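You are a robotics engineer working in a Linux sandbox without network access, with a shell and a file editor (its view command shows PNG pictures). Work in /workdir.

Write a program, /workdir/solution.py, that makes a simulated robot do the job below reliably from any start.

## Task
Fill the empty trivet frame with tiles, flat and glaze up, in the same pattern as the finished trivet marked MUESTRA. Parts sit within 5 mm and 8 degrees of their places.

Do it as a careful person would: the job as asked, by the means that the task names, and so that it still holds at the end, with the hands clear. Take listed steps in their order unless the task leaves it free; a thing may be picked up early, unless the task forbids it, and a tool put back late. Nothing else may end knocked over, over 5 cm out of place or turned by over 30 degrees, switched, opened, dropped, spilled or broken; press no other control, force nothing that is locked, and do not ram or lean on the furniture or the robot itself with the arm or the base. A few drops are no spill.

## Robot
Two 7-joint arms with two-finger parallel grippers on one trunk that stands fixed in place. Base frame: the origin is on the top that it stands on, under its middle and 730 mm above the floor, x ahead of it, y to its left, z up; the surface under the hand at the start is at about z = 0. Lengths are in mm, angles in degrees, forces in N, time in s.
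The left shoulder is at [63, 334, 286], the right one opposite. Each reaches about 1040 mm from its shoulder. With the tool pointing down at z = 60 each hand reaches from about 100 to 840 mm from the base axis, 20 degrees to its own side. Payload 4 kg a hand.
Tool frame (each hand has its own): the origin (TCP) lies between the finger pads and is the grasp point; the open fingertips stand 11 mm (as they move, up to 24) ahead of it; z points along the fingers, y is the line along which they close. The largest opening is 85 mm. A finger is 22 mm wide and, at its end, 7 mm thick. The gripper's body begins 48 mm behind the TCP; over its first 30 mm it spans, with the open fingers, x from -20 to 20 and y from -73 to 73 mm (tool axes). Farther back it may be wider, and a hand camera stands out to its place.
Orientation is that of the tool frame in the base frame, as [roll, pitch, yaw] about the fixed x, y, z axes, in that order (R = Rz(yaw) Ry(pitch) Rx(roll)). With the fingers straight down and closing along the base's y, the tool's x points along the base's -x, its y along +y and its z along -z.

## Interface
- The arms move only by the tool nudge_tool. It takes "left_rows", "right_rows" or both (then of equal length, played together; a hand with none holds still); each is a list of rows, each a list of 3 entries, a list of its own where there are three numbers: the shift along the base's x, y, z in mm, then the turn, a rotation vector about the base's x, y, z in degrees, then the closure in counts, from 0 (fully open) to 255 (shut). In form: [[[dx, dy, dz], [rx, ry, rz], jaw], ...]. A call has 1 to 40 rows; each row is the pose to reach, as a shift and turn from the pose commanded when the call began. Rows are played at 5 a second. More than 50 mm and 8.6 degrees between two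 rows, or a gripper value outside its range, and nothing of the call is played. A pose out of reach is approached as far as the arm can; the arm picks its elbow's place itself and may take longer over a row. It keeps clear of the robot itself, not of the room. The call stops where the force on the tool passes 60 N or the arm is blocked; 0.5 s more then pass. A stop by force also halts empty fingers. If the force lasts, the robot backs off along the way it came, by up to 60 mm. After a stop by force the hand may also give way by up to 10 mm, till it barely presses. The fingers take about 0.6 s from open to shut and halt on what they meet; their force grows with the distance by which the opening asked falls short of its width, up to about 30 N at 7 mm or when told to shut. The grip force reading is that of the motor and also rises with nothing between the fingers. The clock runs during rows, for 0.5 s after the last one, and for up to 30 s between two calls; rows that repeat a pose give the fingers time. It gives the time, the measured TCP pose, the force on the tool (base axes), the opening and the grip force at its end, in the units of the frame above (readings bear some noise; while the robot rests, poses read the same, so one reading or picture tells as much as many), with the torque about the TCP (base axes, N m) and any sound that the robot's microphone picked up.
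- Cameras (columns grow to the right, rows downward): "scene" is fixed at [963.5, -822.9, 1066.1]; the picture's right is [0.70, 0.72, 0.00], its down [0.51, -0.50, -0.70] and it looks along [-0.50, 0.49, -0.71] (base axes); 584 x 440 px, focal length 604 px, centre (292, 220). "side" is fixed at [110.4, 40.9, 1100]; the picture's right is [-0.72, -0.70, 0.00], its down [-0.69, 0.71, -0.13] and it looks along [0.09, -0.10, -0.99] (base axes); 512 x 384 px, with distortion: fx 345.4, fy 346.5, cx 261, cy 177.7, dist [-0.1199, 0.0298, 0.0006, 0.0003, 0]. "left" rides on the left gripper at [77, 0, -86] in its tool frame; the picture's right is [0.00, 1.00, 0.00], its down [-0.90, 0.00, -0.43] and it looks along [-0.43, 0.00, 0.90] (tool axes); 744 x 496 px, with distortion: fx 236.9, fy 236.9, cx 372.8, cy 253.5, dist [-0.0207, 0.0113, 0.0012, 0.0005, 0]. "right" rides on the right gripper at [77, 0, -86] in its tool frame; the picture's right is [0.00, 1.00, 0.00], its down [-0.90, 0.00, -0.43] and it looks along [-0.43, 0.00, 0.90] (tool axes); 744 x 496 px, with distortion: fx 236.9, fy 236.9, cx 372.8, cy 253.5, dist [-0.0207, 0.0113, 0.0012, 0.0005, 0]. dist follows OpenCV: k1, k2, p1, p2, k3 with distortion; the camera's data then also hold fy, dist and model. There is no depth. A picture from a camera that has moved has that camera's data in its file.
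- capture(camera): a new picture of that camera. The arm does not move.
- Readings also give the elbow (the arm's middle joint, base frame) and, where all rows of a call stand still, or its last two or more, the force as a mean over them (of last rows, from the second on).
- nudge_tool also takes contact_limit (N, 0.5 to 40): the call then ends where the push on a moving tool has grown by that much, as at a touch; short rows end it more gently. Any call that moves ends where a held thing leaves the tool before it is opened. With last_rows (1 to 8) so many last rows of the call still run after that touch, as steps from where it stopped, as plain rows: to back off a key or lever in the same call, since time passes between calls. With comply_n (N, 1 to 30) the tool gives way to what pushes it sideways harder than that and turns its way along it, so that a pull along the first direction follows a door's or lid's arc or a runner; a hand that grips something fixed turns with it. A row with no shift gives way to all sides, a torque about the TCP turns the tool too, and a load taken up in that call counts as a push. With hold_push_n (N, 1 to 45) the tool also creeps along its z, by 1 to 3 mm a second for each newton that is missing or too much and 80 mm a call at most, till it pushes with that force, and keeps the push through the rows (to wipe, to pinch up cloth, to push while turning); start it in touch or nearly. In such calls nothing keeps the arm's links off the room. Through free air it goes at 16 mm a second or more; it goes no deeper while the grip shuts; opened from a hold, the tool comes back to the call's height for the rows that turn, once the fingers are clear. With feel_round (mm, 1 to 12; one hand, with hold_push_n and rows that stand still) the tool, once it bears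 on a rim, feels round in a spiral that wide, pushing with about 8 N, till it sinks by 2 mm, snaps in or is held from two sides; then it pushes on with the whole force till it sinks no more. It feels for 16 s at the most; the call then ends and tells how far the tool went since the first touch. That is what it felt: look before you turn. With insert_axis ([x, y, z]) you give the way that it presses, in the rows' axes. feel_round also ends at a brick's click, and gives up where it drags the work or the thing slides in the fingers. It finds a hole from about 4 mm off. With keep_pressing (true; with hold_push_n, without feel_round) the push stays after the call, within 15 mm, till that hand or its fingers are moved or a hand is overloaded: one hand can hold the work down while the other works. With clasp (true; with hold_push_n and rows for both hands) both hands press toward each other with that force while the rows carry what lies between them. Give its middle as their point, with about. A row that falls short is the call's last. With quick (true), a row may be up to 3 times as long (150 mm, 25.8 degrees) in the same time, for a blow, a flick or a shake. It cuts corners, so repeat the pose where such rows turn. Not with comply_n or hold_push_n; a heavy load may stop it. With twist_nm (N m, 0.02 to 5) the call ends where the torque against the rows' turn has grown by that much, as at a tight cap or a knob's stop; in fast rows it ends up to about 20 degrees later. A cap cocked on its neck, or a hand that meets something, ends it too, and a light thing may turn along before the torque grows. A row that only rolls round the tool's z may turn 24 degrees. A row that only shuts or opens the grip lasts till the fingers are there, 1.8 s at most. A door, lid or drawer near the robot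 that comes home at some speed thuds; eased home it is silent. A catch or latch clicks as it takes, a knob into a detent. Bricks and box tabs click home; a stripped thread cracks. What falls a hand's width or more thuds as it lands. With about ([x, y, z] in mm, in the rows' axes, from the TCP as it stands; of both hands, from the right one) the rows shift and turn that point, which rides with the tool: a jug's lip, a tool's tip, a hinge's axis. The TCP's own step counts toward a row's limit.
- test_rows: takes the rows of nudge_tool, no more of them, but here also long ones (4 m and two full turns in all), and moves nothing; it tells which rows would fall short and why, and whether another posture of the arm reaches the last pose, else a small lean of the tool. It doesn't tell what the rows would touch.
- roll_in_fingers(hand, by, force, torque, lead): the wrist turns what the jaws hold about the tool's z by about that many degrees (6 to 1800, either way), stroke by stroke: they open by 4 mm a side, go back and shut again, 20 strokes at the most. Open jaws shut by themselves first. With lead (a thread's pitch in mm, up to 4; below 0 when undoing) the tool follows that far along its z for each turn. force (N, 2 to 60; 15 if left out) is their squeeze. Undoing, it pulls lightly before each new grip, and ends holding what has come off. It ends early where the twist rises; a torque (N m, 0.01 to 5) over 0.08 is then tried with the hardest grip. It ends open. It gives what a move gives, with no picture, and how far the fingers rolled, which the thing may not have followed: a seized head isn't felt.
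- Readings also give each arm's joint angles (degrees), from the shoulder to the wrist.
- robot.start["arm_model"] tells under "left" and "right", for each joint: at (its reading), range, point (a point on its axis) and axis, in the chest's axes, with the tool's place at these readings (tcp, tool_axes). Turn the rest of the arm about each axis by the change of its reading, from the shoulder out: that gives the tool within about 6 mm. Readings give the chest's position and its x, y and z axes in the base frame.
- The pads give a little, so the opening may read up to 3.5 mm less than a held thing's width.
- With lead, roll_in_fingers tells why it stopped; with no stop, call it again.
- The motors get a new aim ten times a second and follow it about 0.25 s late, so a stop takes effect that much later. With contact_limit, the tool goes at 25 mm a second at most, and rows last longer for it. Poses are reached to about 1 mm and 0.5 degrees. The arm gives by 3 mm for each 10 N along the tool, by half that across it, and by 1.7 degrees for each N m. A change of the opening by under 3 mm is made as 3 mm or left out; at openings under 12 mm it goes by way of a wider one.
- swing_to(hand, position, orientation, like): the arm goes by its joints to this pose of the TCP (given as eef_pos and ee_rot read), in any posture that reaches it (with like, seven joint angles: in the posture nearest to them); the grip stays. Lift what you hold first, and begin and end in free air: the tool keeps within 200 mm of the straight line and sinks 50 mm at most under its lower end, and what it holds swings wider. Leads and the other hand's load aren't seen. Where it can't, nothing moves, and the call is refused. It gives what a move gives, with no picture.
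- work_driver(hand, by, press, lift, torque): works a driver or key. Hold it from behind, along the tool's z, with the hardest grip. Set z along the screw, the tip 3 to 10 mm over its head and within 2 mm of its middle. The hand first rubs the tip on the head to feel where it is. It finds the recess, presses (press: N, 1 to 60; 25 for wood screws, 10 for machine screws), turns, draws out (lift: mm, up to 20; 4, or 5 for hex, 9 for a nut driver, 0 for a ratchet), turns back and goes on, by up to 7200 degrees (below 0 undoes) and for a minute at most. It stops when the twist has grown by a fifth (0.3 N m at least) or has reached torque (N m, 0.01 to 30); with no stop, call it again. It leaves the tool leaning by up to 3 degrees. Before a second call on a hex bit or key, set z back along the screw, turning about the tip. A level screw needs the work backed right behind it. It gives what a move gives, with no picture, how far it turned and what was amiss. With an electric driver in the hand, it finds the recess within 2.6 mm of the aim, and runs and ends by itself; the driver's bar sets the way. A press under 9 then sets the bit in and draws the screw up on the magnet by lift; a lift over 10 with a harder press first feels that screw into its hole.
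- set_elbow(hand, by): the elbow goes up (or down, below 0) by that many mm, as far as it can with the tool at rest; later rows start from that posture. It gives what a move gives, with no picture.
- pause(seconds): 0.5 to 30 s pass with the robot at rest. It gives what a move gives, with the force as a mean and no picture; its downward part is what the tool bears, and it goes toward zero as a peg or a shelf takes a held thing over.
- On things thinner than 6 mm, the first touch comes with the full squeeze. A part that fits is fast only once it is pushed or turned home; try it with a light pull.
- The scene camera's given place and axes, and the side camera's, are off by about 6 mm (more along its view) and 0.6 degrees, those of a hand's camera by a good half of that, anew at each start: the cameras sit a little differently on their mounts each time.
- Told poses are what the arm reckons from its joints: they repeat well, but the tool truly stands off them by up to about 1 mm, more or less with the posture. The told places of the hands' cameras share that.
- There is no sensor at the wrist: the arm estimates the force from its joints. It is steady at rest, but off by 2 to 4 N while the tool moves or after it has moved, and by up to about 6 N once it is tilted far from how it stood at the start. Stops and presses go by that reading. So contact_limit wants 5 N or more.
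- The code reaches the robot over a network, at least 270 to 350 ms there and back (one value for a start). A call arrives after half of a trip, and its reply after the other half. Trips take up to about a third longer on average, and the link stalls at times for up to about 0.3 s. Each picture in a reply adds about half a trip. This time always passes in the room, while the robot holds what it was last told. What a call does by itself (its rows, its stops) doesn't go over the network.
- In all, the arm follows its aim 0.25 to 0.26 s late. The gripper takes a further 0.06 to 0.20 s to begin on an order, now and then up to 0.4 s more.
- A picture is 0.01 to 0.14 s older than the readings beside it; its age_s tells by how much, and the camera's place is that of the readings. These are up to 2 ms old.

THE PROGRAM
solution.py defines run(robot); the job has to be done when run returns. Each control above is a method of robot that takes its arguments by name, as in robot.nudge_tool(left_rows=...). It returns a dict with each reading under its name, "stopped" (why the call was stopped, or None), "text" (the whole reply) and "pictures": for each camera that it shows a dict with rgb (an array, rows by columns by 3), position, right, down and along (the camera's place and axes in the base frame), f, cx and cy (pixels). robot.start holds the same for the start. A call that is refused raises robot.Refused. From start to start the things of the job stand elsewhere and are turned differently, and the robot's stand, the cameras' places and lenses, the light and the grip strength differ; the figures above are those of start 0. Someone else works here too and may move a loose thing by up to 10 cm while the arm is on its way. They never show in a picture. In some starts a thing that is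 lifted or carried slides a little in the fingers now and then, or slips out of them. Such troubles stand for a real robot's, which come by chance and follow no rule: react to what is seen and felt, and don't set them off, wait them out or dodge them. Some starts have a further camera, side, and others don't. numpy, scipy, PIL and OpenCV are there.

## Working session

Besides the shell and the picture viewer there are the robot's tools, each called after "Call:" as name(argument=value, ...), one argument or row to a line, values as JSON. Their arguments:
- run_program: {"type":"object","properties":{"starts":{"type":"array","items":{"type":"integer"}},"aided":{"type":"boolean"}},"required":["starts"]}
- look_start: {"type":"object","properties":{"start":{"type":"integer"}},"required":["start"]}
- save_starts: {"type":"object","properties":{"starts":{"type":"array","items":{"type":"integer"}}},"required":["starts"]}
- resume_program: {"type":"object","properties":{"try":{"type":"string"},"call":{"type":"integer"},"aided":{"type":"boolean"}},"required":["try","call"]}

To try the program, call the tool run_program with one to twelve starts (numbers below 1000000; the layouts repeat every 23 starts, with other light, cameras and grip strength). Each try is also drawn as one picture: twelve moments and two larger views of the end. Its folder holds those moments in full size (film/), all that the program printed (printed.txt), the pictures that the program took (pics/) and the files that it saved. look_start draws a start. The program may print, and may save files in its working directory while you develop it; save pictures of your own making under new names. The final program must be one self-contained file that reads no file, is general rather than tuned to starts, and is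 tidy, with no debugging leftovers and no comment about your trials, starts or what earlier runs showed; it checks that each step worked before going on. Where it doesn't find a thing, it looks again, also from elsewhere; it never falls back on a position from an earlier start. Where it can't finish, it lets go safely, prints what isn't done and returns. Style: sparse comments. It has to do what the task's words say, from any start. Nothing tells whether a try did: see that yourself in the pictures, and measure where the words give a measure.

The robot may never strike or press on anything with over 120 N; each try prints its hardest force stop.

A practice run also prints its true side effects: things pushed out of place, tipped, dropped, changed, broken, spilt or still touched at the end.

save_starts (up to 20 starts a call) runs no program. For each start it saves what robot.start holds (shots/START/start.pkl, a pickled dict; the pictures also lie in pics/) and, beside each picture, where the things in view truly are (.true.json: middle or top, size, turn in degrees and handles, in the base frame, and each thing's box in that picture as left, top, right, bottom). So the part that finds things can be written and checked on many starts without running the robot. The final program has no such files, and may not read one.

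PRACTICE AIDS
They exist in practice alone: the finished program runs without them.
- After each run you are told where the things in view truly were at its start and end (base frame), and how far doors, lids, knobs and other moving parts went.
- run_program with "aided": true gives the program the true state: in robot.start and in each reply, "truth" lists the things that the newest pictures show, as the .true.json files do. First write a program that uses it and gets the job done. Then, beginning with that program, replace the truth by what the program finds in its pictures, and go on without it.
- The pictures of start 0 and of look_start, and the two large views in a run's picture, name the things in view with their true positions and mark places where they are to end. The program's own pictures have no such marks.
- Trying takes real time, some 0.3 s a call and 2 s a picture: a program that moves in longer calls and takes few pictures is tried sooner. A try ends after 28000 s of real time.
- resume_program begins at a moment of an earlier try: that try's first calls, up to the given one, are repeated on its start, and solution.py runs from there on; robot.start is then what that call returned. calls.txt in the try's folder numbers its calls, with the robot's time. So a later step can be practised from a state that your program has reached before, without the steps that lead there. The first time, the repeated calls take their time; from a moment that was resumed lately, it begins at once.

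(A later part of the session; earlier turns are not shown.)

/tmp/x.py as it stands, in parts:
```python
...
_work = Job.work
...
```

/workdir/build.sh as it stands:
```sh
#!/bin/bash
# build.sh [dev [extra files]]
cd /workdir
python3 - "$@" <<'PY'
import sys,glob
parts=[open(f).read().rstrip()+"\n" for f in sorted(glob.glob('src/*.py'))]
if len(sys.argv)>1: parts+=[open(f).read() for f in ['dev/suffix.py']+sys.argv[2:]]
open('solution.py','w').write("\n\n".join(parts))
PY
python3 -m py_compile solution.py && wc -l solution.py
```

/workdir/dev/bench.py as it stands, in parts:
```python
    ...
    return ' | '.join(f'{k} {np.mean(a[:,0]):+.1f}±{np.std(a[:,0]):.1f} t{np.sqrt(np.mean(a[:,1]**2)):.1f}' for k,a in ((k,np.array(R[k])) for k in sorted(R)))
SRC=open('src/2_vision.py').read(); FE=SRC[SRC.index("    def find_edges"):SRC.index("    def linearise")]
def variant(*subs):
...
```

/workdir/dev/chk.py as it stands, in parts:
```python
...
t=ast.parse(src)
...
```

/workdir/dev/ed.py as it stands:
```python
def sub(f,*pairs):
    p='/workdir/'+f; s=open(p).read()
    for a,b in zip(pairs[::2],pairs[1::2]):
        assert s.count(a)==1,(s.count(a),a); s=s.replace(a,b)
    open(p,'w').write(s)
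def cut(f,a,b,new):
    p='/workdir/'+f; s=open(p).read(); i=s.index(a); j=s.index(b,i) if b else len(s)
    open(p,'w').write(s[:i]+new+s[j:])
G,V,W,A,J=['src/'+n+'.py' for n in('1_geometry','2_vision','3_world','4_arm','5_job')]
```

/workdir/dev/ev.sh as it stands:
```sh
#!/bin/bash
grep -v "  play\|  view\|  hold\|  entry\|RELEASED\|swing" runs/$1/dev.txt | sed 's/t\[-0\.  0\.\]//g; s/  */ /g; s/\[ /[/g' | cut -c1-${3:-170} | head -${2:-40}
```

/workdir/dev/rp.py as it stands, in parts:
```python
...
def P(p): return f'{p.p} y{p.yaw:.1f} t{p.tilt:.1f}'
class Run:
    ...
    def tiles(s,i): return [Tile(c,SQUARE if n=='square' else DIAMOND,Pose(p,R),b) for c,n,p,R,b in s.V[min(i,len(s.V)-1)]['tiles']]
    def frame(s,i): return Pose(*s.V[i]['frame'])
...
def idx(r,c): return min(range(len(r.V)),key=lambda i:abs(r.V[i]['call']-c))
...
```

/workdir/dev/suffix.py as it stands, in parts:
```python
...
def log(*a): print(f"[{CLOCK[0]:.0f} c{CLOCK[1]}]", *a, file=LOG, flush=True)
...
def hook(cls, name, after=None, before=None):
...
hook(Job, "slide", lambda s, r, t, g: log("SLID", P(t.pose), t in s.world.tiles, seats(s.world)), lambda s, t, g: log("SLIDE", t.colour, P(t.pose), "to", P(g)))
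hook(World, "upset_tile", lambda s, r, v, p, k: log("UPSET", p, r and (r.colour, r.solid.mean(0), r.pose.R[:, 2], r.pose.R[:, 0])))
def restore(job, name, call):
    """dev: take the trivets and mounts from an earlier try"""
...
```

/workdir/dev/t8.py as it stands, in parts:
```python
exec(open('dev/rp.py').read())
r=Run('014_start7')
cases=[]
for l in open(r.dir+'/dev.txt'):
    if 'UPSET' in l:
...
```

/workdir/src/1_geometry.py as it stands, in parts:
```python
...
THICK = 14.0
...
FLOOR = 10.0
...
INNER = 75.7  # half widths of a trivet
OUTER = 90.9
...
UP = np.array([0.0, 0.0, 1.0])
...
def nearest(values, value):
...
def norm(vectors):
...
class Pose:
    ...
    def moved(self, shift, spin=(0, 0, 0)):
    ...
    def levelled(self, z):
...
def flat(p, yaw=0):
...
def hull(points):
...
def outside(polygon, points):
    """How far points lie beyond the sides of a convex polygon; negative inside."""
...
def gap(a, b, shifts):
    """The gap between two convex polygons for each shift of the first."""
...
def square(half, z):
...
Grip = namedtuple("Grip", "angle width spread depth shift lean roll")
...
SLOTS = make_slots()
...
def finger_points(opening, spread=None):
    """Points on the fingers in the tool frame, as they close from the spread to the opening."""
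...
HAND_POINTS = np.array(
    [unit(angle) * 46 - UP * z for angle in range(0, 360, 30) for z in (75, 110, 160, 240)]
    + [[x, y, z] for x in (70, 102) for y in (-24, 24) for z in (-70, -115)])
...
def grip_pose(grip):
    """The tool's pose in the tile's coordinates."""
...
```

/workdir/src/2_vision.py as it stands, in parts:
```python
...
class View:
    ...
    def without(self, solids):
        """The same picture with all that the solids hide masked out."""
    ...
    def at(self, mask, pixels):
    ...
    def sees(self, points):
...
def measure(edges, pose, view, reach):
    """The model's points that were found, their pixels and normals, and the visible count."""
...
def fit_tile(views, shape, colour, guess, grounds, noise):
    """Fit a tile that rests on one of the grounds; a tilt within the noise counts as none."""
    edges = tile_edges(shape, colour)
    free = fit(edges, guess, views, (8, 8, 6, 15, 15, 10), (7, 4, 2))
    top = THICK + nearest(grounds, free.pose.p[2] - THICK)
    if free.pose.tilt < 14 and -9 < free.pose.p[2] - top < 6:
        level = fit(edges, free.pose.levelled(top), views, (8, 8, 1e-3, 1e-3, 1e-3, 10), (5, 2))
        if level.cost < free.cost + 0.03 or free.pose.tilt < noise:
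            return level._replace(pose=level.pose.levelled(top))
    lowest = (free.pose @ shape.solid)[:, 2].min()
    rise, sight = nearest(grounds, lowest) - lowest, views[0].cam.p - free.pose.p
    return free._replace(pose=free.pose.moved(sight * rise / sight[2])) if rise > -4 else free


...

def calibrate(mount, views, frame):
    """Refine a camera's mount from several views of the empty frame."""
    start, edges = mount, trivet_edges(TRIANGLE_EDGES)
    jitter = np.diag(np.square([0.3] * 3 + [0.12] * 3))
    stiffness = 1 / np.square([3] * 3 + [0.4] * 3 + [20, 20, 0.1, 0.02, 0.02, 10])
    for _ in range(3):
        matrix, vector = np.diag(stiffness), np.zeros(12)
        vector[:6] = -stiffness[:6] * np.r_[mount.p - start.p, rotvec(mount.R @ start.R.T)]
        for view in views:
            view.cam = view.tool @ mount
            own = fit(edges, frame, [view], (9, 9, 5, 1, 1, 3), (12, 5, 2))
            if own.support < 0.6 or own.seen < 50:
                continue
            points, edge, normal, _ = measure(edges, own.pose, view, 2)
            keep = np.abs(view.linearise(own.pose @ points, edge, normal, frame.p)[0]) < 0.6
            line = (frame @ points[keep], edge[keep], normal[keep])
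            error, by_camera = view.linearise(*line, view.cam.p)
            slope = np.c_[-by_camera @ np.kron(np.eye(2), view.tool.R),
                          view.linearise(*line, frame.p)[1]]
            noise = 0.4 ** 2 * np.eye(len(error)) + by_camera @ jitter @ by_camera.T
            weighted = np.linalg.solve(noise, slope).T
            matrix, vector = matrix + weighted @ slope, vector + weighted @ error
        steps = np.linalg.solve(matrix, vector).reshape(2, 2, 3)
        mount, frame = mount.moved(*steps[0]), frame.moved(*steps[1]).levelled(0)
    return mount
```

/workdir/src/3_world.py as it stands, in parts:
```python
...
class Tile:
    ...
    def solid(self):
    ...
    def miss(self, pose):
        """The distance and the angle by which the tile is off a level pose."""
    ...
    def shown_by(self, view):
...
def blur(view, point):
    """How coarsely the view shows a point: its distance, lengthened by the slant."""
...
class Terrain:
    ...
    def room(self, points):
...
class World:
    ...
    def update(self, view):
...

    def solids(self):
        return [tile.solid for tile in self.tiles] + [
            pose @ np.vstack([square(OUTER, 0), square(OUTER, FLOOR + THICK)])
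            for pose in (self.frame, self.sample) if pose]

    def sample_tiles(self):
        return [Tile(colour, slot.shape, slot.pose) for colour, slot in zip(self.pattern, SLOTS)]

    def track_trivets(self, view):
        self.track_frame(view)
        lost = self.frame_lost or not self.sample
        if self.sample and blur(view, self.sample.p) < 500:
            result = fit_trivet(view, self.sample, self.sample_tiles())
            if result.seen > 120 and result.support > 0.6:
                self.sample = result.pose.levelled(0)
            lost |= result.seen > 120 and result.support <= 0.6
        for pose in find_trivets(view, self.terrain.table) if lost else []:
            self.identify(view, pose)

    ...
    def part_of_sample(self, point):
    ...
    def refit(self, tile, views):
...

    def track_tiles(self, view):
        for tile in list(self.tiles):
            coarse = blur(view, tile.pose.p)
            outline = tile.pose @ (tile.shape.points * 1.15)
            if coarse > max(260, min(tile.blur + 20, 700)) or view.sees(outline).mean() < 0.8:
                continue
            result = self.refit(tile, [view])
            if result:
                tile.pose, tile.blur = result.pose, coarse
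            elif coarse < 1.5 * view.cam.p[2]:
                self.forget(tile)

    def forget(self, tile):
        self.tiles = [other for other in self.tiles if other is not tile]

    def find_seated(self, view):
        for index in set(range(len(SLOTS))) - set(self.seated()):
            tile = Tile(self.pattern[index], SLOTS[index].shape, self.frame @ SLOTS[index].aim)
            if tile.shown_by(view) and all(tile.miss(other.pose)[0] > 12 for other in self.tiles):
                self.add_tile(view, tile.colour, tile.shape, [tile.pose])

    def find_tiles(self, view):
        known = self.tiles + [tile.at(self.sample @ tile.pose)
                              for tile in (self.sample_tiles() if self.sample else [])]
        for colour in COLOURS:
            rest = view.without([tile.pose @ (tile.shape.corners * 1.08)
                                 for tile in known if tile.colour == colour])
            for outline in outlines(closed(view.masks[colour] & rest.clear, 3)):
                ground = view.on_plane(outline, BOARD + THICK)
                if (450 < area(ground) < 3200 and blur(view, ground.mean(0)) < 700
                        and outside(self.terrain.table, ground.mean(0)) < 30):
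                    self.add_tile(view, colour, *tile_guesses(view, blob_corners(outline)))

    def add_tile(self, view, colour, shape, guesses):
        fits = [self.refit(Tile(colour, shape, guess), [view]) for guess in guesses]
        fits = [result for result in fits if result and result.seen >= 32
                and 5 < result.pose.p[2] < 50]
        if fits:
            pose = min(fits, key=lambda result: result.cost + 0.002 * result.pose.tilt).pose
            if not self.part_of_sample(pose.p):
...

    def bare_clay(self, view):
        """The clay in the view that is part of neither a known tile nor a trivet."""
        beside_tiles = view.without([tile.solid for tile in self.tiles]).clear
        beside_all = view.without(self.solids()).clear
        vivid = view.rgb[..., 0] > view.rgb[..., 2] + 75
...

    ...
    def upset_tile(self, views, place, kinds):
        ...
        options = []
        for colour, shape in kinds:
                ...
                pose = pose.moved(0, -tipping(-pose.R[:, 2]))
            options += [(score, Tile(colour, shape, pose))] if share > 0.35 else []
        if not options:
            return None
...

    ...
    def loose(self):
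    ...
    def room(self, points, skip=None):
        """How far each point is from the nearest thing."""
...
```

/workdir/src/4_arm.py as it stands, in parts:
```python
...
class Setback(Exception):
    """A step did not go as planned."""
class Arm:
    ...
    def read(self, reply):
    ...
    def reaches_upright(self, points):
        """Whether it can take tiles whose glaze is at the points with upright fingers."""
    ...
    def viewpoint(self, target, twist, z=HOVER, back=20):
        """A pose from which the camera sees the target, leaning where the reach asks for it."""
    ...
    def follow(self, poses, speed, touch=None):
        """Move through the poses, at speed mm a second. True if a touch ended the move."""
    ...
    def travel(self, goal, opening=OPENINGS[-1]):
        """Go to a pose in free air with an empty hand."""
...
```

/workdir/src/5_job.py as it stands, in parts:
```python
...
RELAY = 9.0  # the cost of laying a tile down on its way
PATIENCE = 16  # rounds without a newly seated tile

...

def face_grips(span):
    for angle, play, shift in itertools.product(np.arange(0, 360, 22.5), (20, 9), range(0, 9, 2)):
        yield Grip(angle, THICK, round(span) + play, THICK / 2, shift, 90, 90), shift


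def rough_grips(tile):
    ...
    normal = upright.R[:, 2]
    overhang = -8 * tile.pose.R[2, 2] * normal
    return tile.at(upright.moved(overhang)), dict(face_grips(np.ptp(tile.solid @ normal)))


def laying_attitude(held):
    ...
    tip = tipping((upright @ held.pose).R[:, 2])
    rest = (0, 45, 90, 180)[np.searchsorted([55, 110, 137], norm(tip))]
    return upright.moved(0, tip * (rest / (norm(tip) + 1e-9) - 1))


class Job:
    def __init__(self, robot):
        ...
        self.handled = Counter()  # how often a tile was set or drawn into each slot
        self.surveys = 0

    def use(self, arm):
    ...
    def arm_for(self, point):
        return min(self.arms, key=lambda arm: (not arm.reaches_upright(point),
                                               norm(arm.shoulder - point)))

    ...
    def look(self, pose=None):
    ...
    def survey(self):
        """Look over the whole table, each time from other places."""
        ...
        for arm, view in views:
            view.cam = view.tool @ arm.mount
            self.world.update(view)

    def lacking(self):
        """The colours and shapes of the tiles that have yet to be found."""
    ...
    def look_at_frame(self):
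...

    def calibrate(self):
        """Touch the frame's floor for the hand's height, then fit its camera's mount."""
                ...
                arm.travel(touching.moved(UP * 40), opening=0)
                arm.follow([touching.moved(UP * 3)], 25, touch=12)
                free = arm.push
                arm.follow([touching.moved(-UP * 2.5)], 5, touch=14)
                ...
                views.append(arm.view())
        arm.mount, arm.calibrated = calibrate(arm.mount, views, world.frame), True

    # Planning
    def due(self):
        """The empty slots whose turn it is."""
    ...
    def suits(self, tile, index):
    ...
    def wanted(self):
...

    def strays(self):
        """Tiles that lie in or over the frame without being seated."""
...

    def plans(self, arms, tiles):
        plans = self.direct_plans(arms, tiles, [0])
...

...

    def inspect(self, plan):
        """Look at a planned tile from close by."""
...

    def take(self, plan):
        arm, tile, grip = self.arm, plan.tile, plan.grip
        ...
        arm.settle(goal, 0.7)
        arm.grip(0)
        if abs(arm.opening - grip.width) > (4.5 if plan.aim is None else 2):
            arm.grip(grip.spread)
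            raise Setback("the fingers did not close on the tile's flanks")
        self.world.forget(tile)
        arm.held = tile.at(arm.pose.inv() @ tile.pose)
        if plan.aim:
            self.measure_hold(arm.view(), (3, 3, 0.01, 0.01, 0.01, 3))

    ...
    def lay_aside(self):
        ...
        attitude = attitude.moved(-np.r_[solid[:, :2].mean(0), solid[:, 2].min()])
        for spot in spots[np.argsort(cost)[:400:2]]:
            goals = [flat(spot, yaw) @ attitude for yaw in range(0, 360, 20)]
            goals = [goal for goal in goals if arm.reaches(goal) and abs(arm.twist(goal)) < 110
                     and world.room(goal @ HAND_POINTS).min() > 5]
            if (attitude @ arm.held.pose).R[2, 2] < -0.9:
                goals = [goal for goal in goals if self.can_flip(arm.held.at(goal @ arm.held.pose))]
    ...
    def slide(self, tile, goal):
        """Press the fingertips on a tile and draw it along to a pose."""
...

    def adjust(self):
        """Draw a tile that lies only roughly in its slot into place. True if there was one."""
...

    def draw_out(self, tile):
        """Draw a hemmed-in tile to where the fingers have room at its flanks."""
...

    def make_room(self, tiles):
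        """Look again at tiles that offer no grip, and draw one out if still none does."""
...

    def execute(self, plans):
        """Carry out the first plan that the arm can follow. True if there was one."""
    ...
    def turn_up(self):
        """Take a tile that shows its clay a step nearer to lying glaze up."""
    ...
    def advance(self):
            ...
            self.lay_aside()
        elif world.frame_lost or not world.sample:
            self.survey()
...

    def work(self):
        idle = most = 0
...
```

```bash
cd /workdir && python3 - <<'EOF'
exec(open('dev/ed.py').read())
# vision
sub(V,'''    return free._replace(pose=free.pose.moved(sight * rise / sight[2])) if rise > -4 else free
''','''    resting = rise > -4 if len(views) == 1 else abs(rise) < 2.5
    return free._replace(pose=free.pose.moved(sight * rise / sight[2])) if resting else free
''',
'''    """Refine a camera's mount from several views of the empty frame."""''','''    """Refine a camera's mount from several views of the empty frame. None if they disagree."""''',
'''        matrix, vector = np.diag(stiffness), np.zeros(12)
''','''        matrix, vector, misses = np.diag(stiffness), np.zeros(12), []
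''','''            points, edge, normal, _ = measure(edges, own.pose, view, 2)
''','''            misses.append(norm(own.pose.p - frame.p))
            points, edge, normal, _ = measure(edges, own.pose, view, 2)
''','''frame.moved(*steps[1]).levelled(0)
    return mount''','''frame.moved(*steps[1]).levelled(0)
    return mount if len(misses) >= max(3, len(views) - 1) and max(misses) < 2.5 else None''')
# world
cut(W,'    def solids(self)','    def track_trivets','''    def solids(self):
        return [tile.solid for tile in self.tiles] + [
            pose @ np.vstack([square(OUTER + 4, 0), square(OUTER + 4, FLOOR + THICK)])
            for pose in (self.frame, self.sample) if pose]

    def sample_tiles(self):
        return [Tile(colour, slot.shape, slot.pose) for colour, slot in zip(self.pattern, SLOTS)]

    def all_tiles(self):
        return self.tiles + [tile.at(self.sample @ tile.pose)
                             for tile in (self.sample_tiles() if self.sample else [])]

''')
cut(W,'    def track_tiles(','    def forget','''    def track_tiles(self, view):
        for tile in list(self.tiles):
            coarse = blur(view, tile.pose.p)
            if coarse > max(260, min(tile.blur + 20, 700)):
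                continue
            others = [other for other in self.tiles if other is not tile]
            rest = view.without([other.solid for other in others
                                 if other.pose.p[2] > tile.pose.p[2] + 3])
            if rest.sees(tile.pose @ (tile.shape.points * 1.15)).mean() < 0.8:
                continue
            result = self.refit(tile, [rest])
            if result and all(norm(other.pose.p - result.pose.p) > 12 for other in others):
                tile.pose, tile.blur = result.pose, coarse
            elif result or coarse < 1.5 * view.cam.p[2]:
                self.forget(tile)

''')
sub(W,'self.add_tile(view, tile.colour, tile.shape, [tile.pose])','self.add_tile([view], tile.colour, tile.shape, [tile.pose])',
'''        known = self.tiles + [tile.at(self.sample @ tile.pose)
                              for tile in (self.sample_tiles() if self.sample else [])]
''','','for tile in known if tile.colour == colour])','for tile in self.all_tiles() if tile.colour == colour])',
'self.add_tile(view, colour, *tile','self.add_tile([view], colour, *tile',
'beside_tiles = view.without([tile.solid for tile in self.tiles]).clear','beside_tiles = view.without([tile.solid for tile in self.all_tiles()]).clear',
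'''view.without([tile.solid for tile in self.tiles
                                                   if tile.colour == colour]).clear''','''view.without([tile.solid for tile in self.all_tiles()
                                                   if tile.colour == colour]).clear''',
'''            options += [(score, Tile(colour, shape, pose))] if share > 0.35 else []
''','''            tile = Tile(colour, shape, pose)
            if share > 0.35 and not self.part_of_sample(tile.solid.mean(0) + UP * THICK / 2):
                options.append((score, tile))
''')
cut(W,'    def add_tile(','    def bare_clay','''    def add_tile(self, views, colour, shape, guesses):
        fits = [self.refit(Tile(colour, shape, guess), views) for guess in guesses]
        fits = [result for result in fits if result and result.seen >= 8 + 24 * len(views)
                and 5 < result.pose.p[2] < 50 and not self.part_of_sample(result.pose.p)]
        if not fits:
            return None
        pose = min(fits, key=lambda result: result.cost + 0.002 * result.pose.tilt).pose
        self.tiles = [tile for tile in self.tiles if norm(tile.pose.p - pose.p) > 12]
        self.tiles.append(Tile(colour, shape, pose, blur(views[0], pose.p)))
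        return self.tiles[-1]

    def triangulate(self, tile, views):
        """Settle a tilted tile's pose from two views. None if they disagree."""
        self.forget(tile)
        sight = views[0].cam.p - tile.pose.p
        found = self.add_tile(views, tile.colour, tile.shape, [
            pose.moved(sight * rise / sight[2]) for rise in (0, -5, 5)
            for pose in (tile.pose, tile.pose.levelled(tile.pose.p[2]))])
        if not found:
            self.clay.append(tile.solid.mean(0))
        return found

''')
# job
sub(J,'''        self.surveys = 0
''','''        self.surveys, self.surveyed = 0, False
''','''            view.cam = view.tool @ arm.mount
            self.world.update(view)
''','''            view.cam = view.tool @ arm.mount
            self.world.update(view)
        self.surveyed = True
''','''                arm.follow([touching.moved(UP * 3)], 25, touch=12)
''','''                if arm.follow([touching.moved(UP * 3)], 25, touch=12):
                    raise Setback("the fingers met something on their way down")
''','''        arm.mount, arm.calibrated = calibrate(arm.mount, views, world.frame), True
''','''        mount = calibrate(arm.mount, views, world.frame)
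        if not mount:
            raise Setback("the views of the frame disagree")
        arm.mount, arm.calibrated = mount, True
''','rest = (0, 45, 90, 180)','rest = (0, 38, 90, 180)',
'''def face_grips(span):
    for angle, play, shift in itertools.product(np.arange(0, 360, 22.5), (20, 9), range(0, 9, 2)):
        yield Grip(angle, THICK, round(span) + play, THICK / 2, shift, 90, 90), shift
''','''def face_grips(shape, span):
    for (angle, _), skew, play, shift in itertools.product(
            shape.grips[:4], (0, -20, 20, -40, 40), (20, 9), range(0, 9, 2)):
        grip = Grip(angle + 90 + skew, THICK, round(span) + play, THICK / 2, shift, 90, 90)
        yield grip, shift + abs(skew) / 6
''','''    overhang = -8 * tile.pose.R[2, 2] * normal
    return tile.at(upright.moved(overhang)), dict(face_grips(np.ptp(tile.solid @ normal)))
''','''    overhang, span = -8 * tile.pose.R[2, 2] * normal, np.ptp(tile.solid @ normal)
    return tile.at(upright.moved(overhang)), dict(face_grips(tile.shape, span))
''','''                     and world.room(goal @ HAND_POINTS).min() > 5]
''','''                     and world.room(goal @ hand).min() > 4]
''','''        for spot in spots[np.argsort(cost)[:400:2]]:
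''','''        hand = np.vstack([finger_points(arm.opening, arm.opening + 5), HAND_POINTS])
        hand = hand[hand[:, 2] < 0]
        for spot in spots[np.argsort(cost)[:400:2]]:
''','''        arm.grip(0)
        if abs(arm.opening - grip.width)''','''        self.world.forget(tile)
        arm.grip(0)
        if abs(arm.opening - grip.width)''','''flanks")
        self.world.forget(tile)
''','''flanks")
''')
cut(J,'    def strays(self)','    def plans(','''    def slot_near(self, tile, limit):
        """The slot of its colour into which a tile can still be drawn, or None."""
        seated = self.world.seated()
        for index, slot in enumerate(SLOTS):
            if (self.suits(tile, index) and max(tile.miss(self.world.frame @ slot.aim)) < limit
                    and self.handled[index] < 5 and seated.get(index, tile) is tile):
                return index
        return None

    def strays(self):
        """Tiles that lie in or over the frame, far from any slot of theirs."""
        opening = hull(self.world.frame @ square(INNER, 0))
        return [tile for tile in self.world.loose() if self.slot_near(tile, 10) is None
                and gap(hull(tile.solid), opening, np.zeros(2)) < 0]

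''')
cut(J,'    def inspect(','    def take(','''    def inspect(self, tile, twist=0):
        """Look at a tile from close by, and from a second side if it does not lie flat."""
        arm, world, place = self.arm, self.world, tile.pose.p
        twist = np.clip(twist, -100, 100)
        view = self.look(arm.viewpoint(place, twist))
        near = [other for other in world.tiles if other.colour == tile.colour
                and norm(other.pose.p - place) < 25 and other.shown_by(view)]
        if tile not in near:
            world.forget(tile)
        if not near:
            raise Setback(f"a {tile.colour} tile is no longer where it was seen")
        tile = min(near, key=lambda other: norm(other.pose.p - place))
        if not tile.level:
            arm.travel(arm.viewpoint(tile.pose.p, twist - np.copysign(110, twist)))
            tile = world.triangulate(tile, [view, arm.view()])
        if not tile:
            raise Setback("a tile does not lie as it seemed to")
        return tile

''')
cut(J,'    def adjust(','    def draw_out','''    def draw_in(self, tile, index):
        snug = tile.level and self.handled[index] and SLOTS[index].stage < 2
        self.handled[index] += 1
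        entry = self.world.entry(index, SLOTS[index].aim, 0.2 if snug else 2.5, tile)[0]
        self.slide(tile, self.world.frame @ entry)

    def adjust(self):
        """Draw a tile that lies only roughly in its slot into place. True if there was one."""
        world, options = self.world, []
        tight = [world.frame @ SLOTS[index].aim.p for index in self.due()
                 if world.entry(index, SLOTS[index].aim, 2.5)[1] < 0.5]
        for tile in world.tiles:
            index = self.slot_near(tile, 10)
            if index is not None:
                shift, spin = tile.miss(world.frame @ SLOTS[index].aim)
                in_the_way = any(outside(hull(tile.solid), point) < 20 for point in tight)
                may_hang = not (tile.level and self.handled[index])
                error = shift + 0.4 * spin + 2 * in_the_way + 4 * may_hang
                options += [(error, index, tile)] if error > 3.1 else []
        if options:
            _, index, tile = max(options, key=lambda option: option[0])
            if not tile.level:
                self.use(self.arm_for(tile.pose.p))
                tile = self.inspect(tile)
            self.draw_in(tile, index)
        return bool(options)

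''')
cut(J,'    def make_room(','    def execute','''    def make_room(self, tile):
        """Look again at a tile that offers no grip, and draw it along if it still offers none."""
        self.use(self.arm_for(tile.pose.p))
        tile = self.inspect(tile)
        if tile in self.world.loose() and not self.execute(self.plans(self.arms, [tile])):
            index = self.slot_near(tile, 25)
            self.draw_out(tile) if index is None else self.draw_in(tile, index)

    # The whole

    def step(self, tiles):
        """Move one of the tiles."""
        plans = self.plans(self.arms, tiles)
        if not plans:
            return self.make_room(tiles[0])
        _, arm, tile, grip, *_ = plans[0]
        pose = tile.pose @ grip_pose(grip)
        self.use(arm)
        self.failures.append((arm, pose))
        tile = self.inspect(tile, arm.twist(pose))
        doubt = self.failures.pop()
        if tile in self.world.loose() and not self.execute(self.plans([arm], [tile])):
            self.failures.append(doubt)

''')
cut(J,'        elif world.frame_lost or not world.sample:','    def work','''        elif world.frame_lost or not (world.sample and self.surveyed):
            self.survey()
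        elif fresh:
            self.use(fresh[0])
            self.calibrate()
        elif self.strays():
            self.step(self.strays())
        elif self.lacking() and world.clay:
            self.turn_up()
        elif not self.due():
            self.look_at_frame()
            return not (self.strays() or self.adjust() or self.due())
        elif not self.wanted():
            self.survey()
        elif not self.adjust():
            self.step(self.wanted())
        return False

''')
sub(J,'PATIENCE = 16','PATIENCE = 24','''        return min(self.arms, key=lambda arm: (not arm.reaches_upright(point),
                                               norm(arm.shoulder - point)))''','''        return min(self.arms, key=lambda arm: (not arm.reaches_upright(point),
                                               norm(arm.shoulder - point) - 200 * (arm is self.arm)))''')
sub('dev/suffix.py','hook(World, "upset_tile"','hook(World, "triangulate", lambda s, r, t, v: log("TRI", t.colour, P(t.pose), "->", r and P(r.pose)))\nhook(World, "upset_tile"')
EOF
cat > /tmp/a.py <<'EOF'
exec(open('dev/rp.py').read())
r=Run('020_start14'); w=r.world(126); t=[t for t in w.tiles if not t.level and t.colour=='yellow'][0]
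print(P(t.pose),[r.view(i).cam.p for i in (124,125,126)])
f=w.triangulate(t,[r.view(125),r.view(124)]); print(f and P(f.pose))
# calibration consistency on stored runs
import re
src=open('src/2_vision.py').read(); src=src[src.index('def calibrate'):].replace('    return mount if','    print(len(views),np.round(misses,1),end=" | ")\n    return mount if'); exec(src)
for n in sorted(glob.glob('runs/020*')):
    r=Run(n[5:])
    for l in open(n+'/dev.txt'):
        if 'CALIB' in l:
            i=idx(r,int(l.split(' c')[1].split(']')[0])); ii=[j for j in range(i-4,i+1) if r.V[j]['tool'][0][2]<80 or j==i]
            calibrate(Pose(*r.V[i]['mount']),[r.view(j) for j in ii],r.frame(i))
    print()
EOF
python3 /tmp/a.py; ./build.sh dev; python3 dev/chk.py
```

```text
[ 324.6 -230.7   29.2] y-24.4 t21.3 [array([ 361. , -207.4,  305.4]), array([ 377.8, -211.3,  235. ]), array([ 322.9, -141.6,  195.2])]
[ 324.7 -230.8   29.1] y-24.4 t22.8
5 [0.1 0.2 0.3 0.4 0.8] | 5 [0.4 0.3 0.4 0.4 0.6] | 
5 [] | 5 [0.3 0.3 0.4 0.2 0.9] | 
5 [0.4 0.7 0.5 0.4 0.5] | 5 [0.2 0.5 0.5 0.2 0.6] | 
5 [0.4 0.3 0.3 0.5 0.9] | 5 [0.2 0.2 0.4 0.2 0.3] | 
5 [0.2 0.2 0.3 0.3 0.2] | 5 [0.2 0.6 0.3 0.6 1. ] | 
5 [0.2 0.3 0.3 0.2 0.4] | 5 [0.1 0.5 0.4 0.3 0.5] | 
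5 [0.2 0.2 0.  0.3 0.3] | 5 [0.8 0.3 0.4 0.2 0.5] | 
5 [0.2 0.1 0.4 0.2 0.6] | 5 [0.3 0.4 0.4 0.9 0.4] | 
1867 solution.py
unknown attrs {'as_matrix', '_replace', 'elements', 'support'}
unknown names {'setback'}
unused set()
long [395, 474, 571, 587, 589, 878, 1090, 1126, 1255, 1347, 1486, 1517, 1557, 1679]
```

```bash
cd /workdir && sed -i 's/all(tile.miss(other.pose)\[0\] > 12 for/all(tile.miss(other.pose)[0] > 22 for/' src/3_world.py && cat > dev/mks.py <<'EOF'
# mks.py run:call ... -> picks the state whose tool poses match the resumed moment
import sys,pickle,numpy as np,re
S={}
for a in sys.argv[1:]:
    n,c=a.split(':'); 
    V=[d for d in pickle.load(open(f'/workdir/runs/{n}/views.pkl','rb')) if d['call']<=int(c)]
    o=[[d for d in V if d['hand']==h][-1] for h in('left','right')]+[V[-1]]
    t=[float(l.split()[1]) for l in open(f'/workdir/runs/{n}/calls.txt') if l.split()[0]==c][0]
    S[t]=[dict(hand=d['hand'],pattern=d['pattern'],**{k:d[k] and [x.tolist() for x in d[k]] for k in('frame','sample','mount')}) for d in o]
print('STATES =',S)
print('''_work = Job.work
def work(job): restore(job, STATES[nearest(STATES, job.robot.r.start["t"])], 0); _work(job)
Job.work = work''')
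EOF
python3 dev/mks.py 020_start8:389 020_start14:447 020_start18:464 > /tmp/x.py; ./build.sh dev /tmp/x.py
```

```text
1873 solution.py
```

Call:
resume_program(
  try="020_start8",
  call=389,
)

```text
start 8: the program ran to its end; ended at 1031 s after 169 calls; force stops 0; side effects: none; picture: runs/021_start8/film.png
truly, at the start (base frame, mm): empty trivet frame middle [238.0, -251.0, 9.0], turned -93.0 degrees; green diamond tile middle [172.0, -81.0, 14.0], turned -30.0 degrees; yellow diamond tile middle [436.0, -385.0, 15.0], turned -146.0 degrees; green diamond tile middle [402.0, -638.0, 15.0], turned -83.0 degrees; yellow diamond tile middle [351.0, -53.0, 15.0], turned -95.0 degrees; green diamond tile middle [321.0, 103.0, 15.0], turned -100.0 degrees; yellow diamond tile middle [211.0, -497.0, 15.0], turned 0.0 degrees; green diamond tile middle [354.0, -425.0, 15.0], turned 80.0 degrees; yellow diamond tile middle [283.0, -30.0, 15.0], turned -76.0 degrees; blue square tile middle [249.0, 90.0, 15.0], turned -30.0 degrees; blue square tile middle [392.0, 109.0, 15.0], turned -140.0 degrees; blue square tile middle [97.0, -563.0, 7.0], turned -161.0 degrees; blue square tile middle [442.0, -467.0, 15.0], turned -177.0 degrees; cut tile board middle [327.0, -514.0, 4.0], turned -86.0 degrees; black diamond tile middle [286.0, -448.0, 15.0], turned -93.0 degrees; black diamond tile middle [423.0, -53.0, 15.0], turned -97.0 degrees
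truly, at the end (base frame, mm): empty trivet frame middle [238.0, -251.0, 9.0], turned -93.0 degrees; green diamond tile middle [199.0, -264.0, 17.0], turned 20.0 degrees; yellow diamond tile middle [273.0, -269.0, 17.0], turned 155.0 degrees; green diamond tile middle [252.0, -291.0, 17.0], turned 110.0 degrees; yellow diamond tile middle [255.0, -214.0, 17.0], turned -115.0 degrees; green diamond tile middle [223.0, -211.0, 17.0], turned -70.0 degrees; yellow diamond tile middle [200.0, -233.0, 17.0], turned 156.0 degrees; green diamond tile middle [278.0, -237.0, 17.0], turned -159.0 degrees; yellow diamond tile middle [220.0, -287.0, 17.0], turned -115.0 degrees; blue square tile middle [186.0, -195.0, 17.0], turned -93.0 degrees; blue square tile middle [181.0, -303.0, 17.0], turned -93.0 degrees; blue square tile middle [289.0, -307.0, 17.0], turned -92.0 degrees; blue square tile middle [294.0, -200.0, 17.0], turned -93.0 degrees; cut tile board middle [327.0, -514.0, 4.0], turned -86.0 degrees; black diamond tile middle [286.0, -448.0, 15.0], turned -93.0 degrees; orange t-shirt middle [426.0, 308.0, 37.0], its own corners (two of the hem, then the upper outer ends) [[359.0, 306.0, 8.0], [415.0, 310.0, 8.0], [459.0, 213.0, 7.0], [372.0, 385.0, 7.0]], the middle of its top edge [530.0, 297.0, 8.0], 21% lying open
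Done: all tiles lie flat in the sample's pattern.
t [1030.6, 166] cpu 14 worst [2.6 0.7]
```

Call:
resume_program(
  try="020_start14",
  call=447,
)

```text
start 14: the program ran to its end; ended at 981 s after 87 calls; force stops 0; side effects: none; picture: runs/022_start14/film.png
truly, at the start (base frame, mm): empty trivet frame middle [273.0, -210.0, 9.0], turned -94.0 degrees; green diamond tile middle [191.0, 4.0, 15.0], turned -25.0 degrees; yellow diamond tile middle [351.0, -387.0, 15.0], turned -89.0 degrees; green diamond tile middle [447.0, -394.0, 15.0], turned 77.0 degrees; yellow diamond tile middle [358.0, -10.0, 15.0], turned -95.0 degrees; green diamond tile middle [379.0, 62.0, 15.0], turned 177.0 degrees; yellow diamond tile middle [212.0, -493.0, 15.0], turned -56.0 degrees; green diamond tile middle [353.0, -596.0, 13.0], turned -125.0 degrees; yellow diamond tile middle [286.0, -10.0, 15.0], turned -96.0 degrees; blue square tile middle [258.0, 141.0, 15.0], turned 97.0 degrees; blue square tile middle [433.0, 155.0, 15.0], turned -111.0 degrees; blue square tile middle [132.0, -432.0, 7.0], turned 102.0 degrees; blue square tile middle [440.0, -532.0, 15.0], turned -135.0 degrees; finished trivet middle [520.0, -188.0, 28.0], turned -84.0 degrees; black diamond tile middle [430.0, -10.0, 15.0], turned -97.0 degrees; cut tile board middle [315.0, -455.0, 4.0], turned -90.0 degrees
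truly, at the end (base frame, mm): empty trivet frame middle [273.0, -210.0, 9.0], turned -94.0 degrees; green diamond tile middle [286.0, -249.0, 17.0], turned -71.0 degrees; yellow diamond tile middle [311.0, -229.0, 17.0], turned -28.0 degrees; green diamond tile middle [260.0, -170.0, 17.0], turned 109.0 degrees; yellow diamond tile middle [236.0, -191.0, 17.0], turned -25.0 degrees; green diamond tile middle [313.0, -196.0, 17.0], turned -162.0 degrees; yellow diamond tile middle [291.0, -173.0, 17.0], turned 64.0 degrees; green diamond tile middle [233.0, -223.0, 17.0], turned -160.0 degrees; yellow diamond tile middle [255.0, -245.0, 17.0], turned -117.0 degrees; blue square tile middle [223.0, -152.0, 17.0], turned 87.0 degrees; blue square tile middle [215.0, -260.0, 17.0], turned -94.0 degrees; blue square tile middle [330.0, -159.0, 17.0], turned 176.0 degrees; blue square tile middle [323.0, -267.0, 17.0], turned -94.0 degrees; cut tile board middle [315.0, -455.0, 4.0], turned -90.0 degrees; black diamond tile middle [279.0, -387.0, 15.0], turned -96.0 degrees; orange t-shirt middle [426.0, 358.0, 37.0], its own corners (two of the hem, then the upper outer ends) [[359.0, 356.0, 8.0], [415.0, 360.0, 8.0], [459.0, 263.0, 7.0], [372.0, 435.0, 7.0]], the middle of its top edge [530.0, 347.0, 8.0], 21% lying open
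Done: all tiles lie flat in the sample's pattern.
t [981.2, 84] cpu 7 worst [2.2 1.8]
```

Call:
resume_program(
  try="020_start18",
  call=464,
)

```text
start 18: the program ran to its end; ended at 936 s after 79 calls; force stops 0; side effects: none; picture: runs/023_start18/film.png
truly, at the start (base frame, mm): empty trivet frame middle [270.0, -255.0, 9.0], turned -89.0 degrees; green diamond tile middle [303.0, 26.0, 15.0], turned -1.0 degrees; yellow diamond tile middle [351.0, -437.0, 15.0], turned -89.0 degrees; green diamond tile middle [464.0, -436.0, 12.0], turned 72.0 degrees; yellow diamond tile middle [344.0, -57.0, 15.0], turned -94.0 degrees; green diamond tile middle [322.0, 101.0, 15.0], turned 11.0 degrees; yellow diamond tile middle [207.0, -437.0, 15.0], turned -83.0 degrees; green diamond tile middle [360.0, -628.0, 15.0], turned -172.0 degrees; yellow diamond tile middle [258.0, -52.0, 15.0], turned 136.0 degrees; blue square tile middle [215.0, 60.0, 15.0], turned -86.0 degrees; blue square tile middle [394.0, 29.0, 15.0], turned -37.0 degrees; blue square tile middle [86.0, -481.0, 7.0], turned 22.0 degrees; blue square tile middle [272.0, -644.0, 13.0], turned 35.0 degrees; cut tile board middle [315.0, -505.0, 4.0], turned -90.0 degrees; black diamond tile middle [279.0, -437.0, 15.0], turned -96.0 degrees; black diamond tile middle [416.0, -56.0, 15.0], turned -96.0 degrees
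truly, at the end (base frame, mm): empty trivet frame middle [270.0, -255.0, 9.0], turned -89.0 degrees; green diamond tile middle [309.0, -239.0, 17.0], turned 24.0 degrees; yellow diamond tile middle [308.0, -270.0, 17.0], turned -21.0 degrees; green diamond tile middle [232.0, -271.0, 17.0], turned 24.0 degrees; yellow diamond tile middle [255.0, -293.0, 17.0], turned -111.0 degrees; green diamond tile middle [254.0, -217.0, 17.0], turned 114.0 degrees; yellow diamond tile middle [285.0, -218.0, 17.0], turned 69.0 degrees; green diamond tile middle [287.0, -294.0, 17.0], turned -66.0 degrees; yellow diamond tile middle [232.0, -240.0, 17.0], turned 159.0 degrees; blue square tile middle [215.0, -202.0, 17.0], turned -89.0 degrees; blue square tile middle [217.0, -311.0, 17.0], turned -89.0 degrees; blue square tile middle [323.0, -200.0, 17.0], turned -178.0 degrees; blue square tile middle [326.0, -308.0, 17.0], turned 91.0 degrees; cut tile board middle [315.0, -505.0, 4.0], turned -90.0 degrees; black diamond tile middle [279.0, -437.0, 15.0], turned -96.0 degrees; orange t-shirt middle [427.0, 308.0, 37.0], its own corners (two of the hem, then the upper outer ends) [[359.0, 306.0, 8.0], [415.0, 310.0, 8.0], [459.0, 213.0, 7.0], [372.0, 385.0, 7.0]], the middle of its top edge [530.0, 297.0, 8.0], 21% lying open
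Done: all tiles lie flat in the sample's pattern.
t [935.4, 76] cpu 8 worst [2.1 0.5]
```

```bash
cd /workdir && for r in 021_start8 022_start14 023_start18; do dev/ev.sh $r 14 140; echo; done
```

```text
[764 c20] SURVEY ['a green diamond', 'a green diamond'] bgybgybgybgy [499.6 -227.6 0. ] y-2.0 
[777 c24] TRI yellow [228.1 -245.4 28.7] y-106.4 t[-6.6 2.8] -> [232.5 -241.6 38.3] y-109.1 t[0.9 0.3]
[777 c25] TAKE left yellow [232.5 -241.6 38.3] y-109.1 t[0.9 0.3] [-22.5 29.9 43.9 9. 0. 0. 0. ] slot None cost 10.0
[802 c40] SLIDE yellow [255.3 -215.4 24. ] y64.3 to [255.8 -215. 24. ] y65.3 
[819 c49] SLID [254.3 -214.6 24. ] y64.7 True 0:[0.1 -0.1]-0.1 1:[0.7 0.1]+0.6 2:[0. 0.8]-0.5 3:[-0.1 -0.2]-0.2 4:[-0.1 0.6]-0.2 6:[0.3 0. ]
[819 c49] SLIDE green [222.8 -212.3 24. ] y110.0 to [222.7 -214.6 24. ] y109.7 
[833 c57] SLID [223.4 -214.9 24. ] y109.8 True 0:[-0.1 -0.1]+0.0 1:[0.6 0.2]+0.6 2:[0.1 0.8]-0.5 3:[0.1 0.2]-0.0 4:[-3. 1.5]-0.3 6:[0.5 -0. 
[833 c57] SLIDE green [198. -265.8 24. ] y-159.9 to [200.2 -266.2 24. ] y-160.3 
[848 c65] SLID [199.8 -265.6 24. ] y-160.1 True 0:[-0.1 -0.1]+0.0 1:[1. 0.3]+0.6 2:[0.5 0.6]-0.3 3:[0.2 -0.1]+0.0 4:[-3.3 1.4]-0.1 6:[0.1 -0
[848 c65] SLIDE green [223.3 -214.6 24. ] y110.1 to [223.4 -211. 24. ] y110.1 
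[863 c73] SLID [222.7 -211. 24. ] y110.1 True 0:[0. -0.1]-0.0 1:[0.8 0.2]+0.6 2:[0.1 0.7]-0.4 3:[0.1 0.2]-0.0 4:[1.1 0.3]-0.1 6:[0.4 0.1]+0.
[863 c73] SLIDE green [199.5 -266.8 24. ] y-160.2 to [197.8 -265.7 24. ] y-159.9 
[877 c80] SLID [199. -264.1 24. ] y-159.9 True 0:[0. -0.1]-0.0 1:[1.1 0.3]+0.6 2:[0.5 0.6]-0.3 3:[0.2 -0.2]-0.0 4:[1.2 0.2]+0.0 6:[0.1 -0. ]
[881 c83] TAKE left yellow [254. -110.9 22. ] y98.3 [202.5 29.9 41.9 4.8 0. 0. 0. ] slot 8 cost 1.9

[869 c20] SURVEY [] bgybgybgybgy [517.2 -188.7 0. ] y5.8 
[882 c25] TRI yellow [324.8 -231.1 29.2] y155.8 t[15.5 -16.6] -> [324.8 -231. 29.3] y155.8 t[15.5 -16.8]
[882 c25] SLIDE yellow [324.8 -231. 29.3] y155.8 t[15.5 -16.8] to [309.2 -227.5 24. ] y-26.2 
[899 c33] SLID [311.1 -228.4 24. ] y151.8 True 0:[0.1 -0.2]-0.0 1:[0.3 2. ]-0.8 3:[0.1 -1. ]+0.2 4:[0.5 -0.2]+0.5 5:[0.4 -0.1]+0.5 6:[0.6 -0
[899 c33] SLIDE green [312.7 -194.5 24. ] y-162.1 to [313. -196.5 24. ] y18.7 
[912 c40] SLID [312.7 -196.4 24. ] y-161.9 True 0:[0.1 -0.3]-0.1 1:[-0.3 0.2]-0.6 3:[-0.4 -0.4]+0.4 4:[-0.1 -0.2]+0.3 5:[0.2 0. ]+0.3 6:[0.6
[917 c43] TAKE right yellow [212.5 -493.4 22. ] y-55.9 [22.5 29.9 43.9 7. 0. 12. 0. ] slot None cost 11.0
[941 c61] TAKE right yellow [239.6 -540.9 22. ] y-62.8 [-22.5 29.9 41.9 4.8 0. 0. 0. ] slot 2 cost 5.5

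[836 c20] SURVEY [] bgybgybgybgy [488.6 -244.5 0. ] y0.4 
[845 c23] SLIDE yellow [308. -269.9 24. ] y-21.1 to [307.9 -270.3 24. ] y-21.1 
[858 c30] SLID [307.8 -270.2 24. ] y-21.0 True 0:[0.2 -0. ]+0.2 1:[0.1 -0.1]+0.4 3:[0.3 0. ]+0.0 4:[-0.7 0.3]+0.2 5:[0.2 0.3]-0.2 6:[1. -0.2
[866 c34] TRI yellow [316.7 -410.5 28.2] y-21.2 t[-27.7 22.4] -> [316.9 -410.5 28.7] y-21.7 t[-24.8 22.8]
[866 c35] TAKE right yellow [316.9 -410.5 28.7] y-21.7 t[-24.8 22.8] [22.5 29.9 43.9 9. 0. -12. 12. ] slot None cost 15.5
[895 c54] TAKE right yellow [374.7 -405.6 22. ] y-42.4 [-22.5 29.9 41.9 4.8 0. 0. 0. ] slot 2 cost 4.9
```

```bash
cd /workdir && python3 - <<'EOF'
exec(open('dev/ed.py').read())
sub(J,'''    def calibrate(self):''','''    def check_flatness(self):
        """Look at the seated tiles from two sides, which shows those that hang by a tip."""
        arm, world = self.arm, self.world
        first = np.copysign(80, arm.twist(arm.aim))
        views = [self.look(arm.viewpoint(world.frame.p, twist, 130)) for twist in (first, -first)]
        if not world.frame_seen:
            self.look_at_frame()
        for tile in world.seated().values():
            result = world.refit(tile, views)
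            if result and result.pose.p[2] > FLOOR + THICK + 2:
                tile.pose = result.pose

    def calibrate(self):''','''            self.look_at_frame()
            return not''','''            self.check_flatness()
            return not''')
sub('dev/suffix.py','hook(World, "upset_tile"','hook(Job, "check_flatness", lambda s, r: log("FLAT", len(s.world.seated())))\nhook(World, "upset_tile"')
EOF
./build.sh dev
```

```text
1880 solution.py
```

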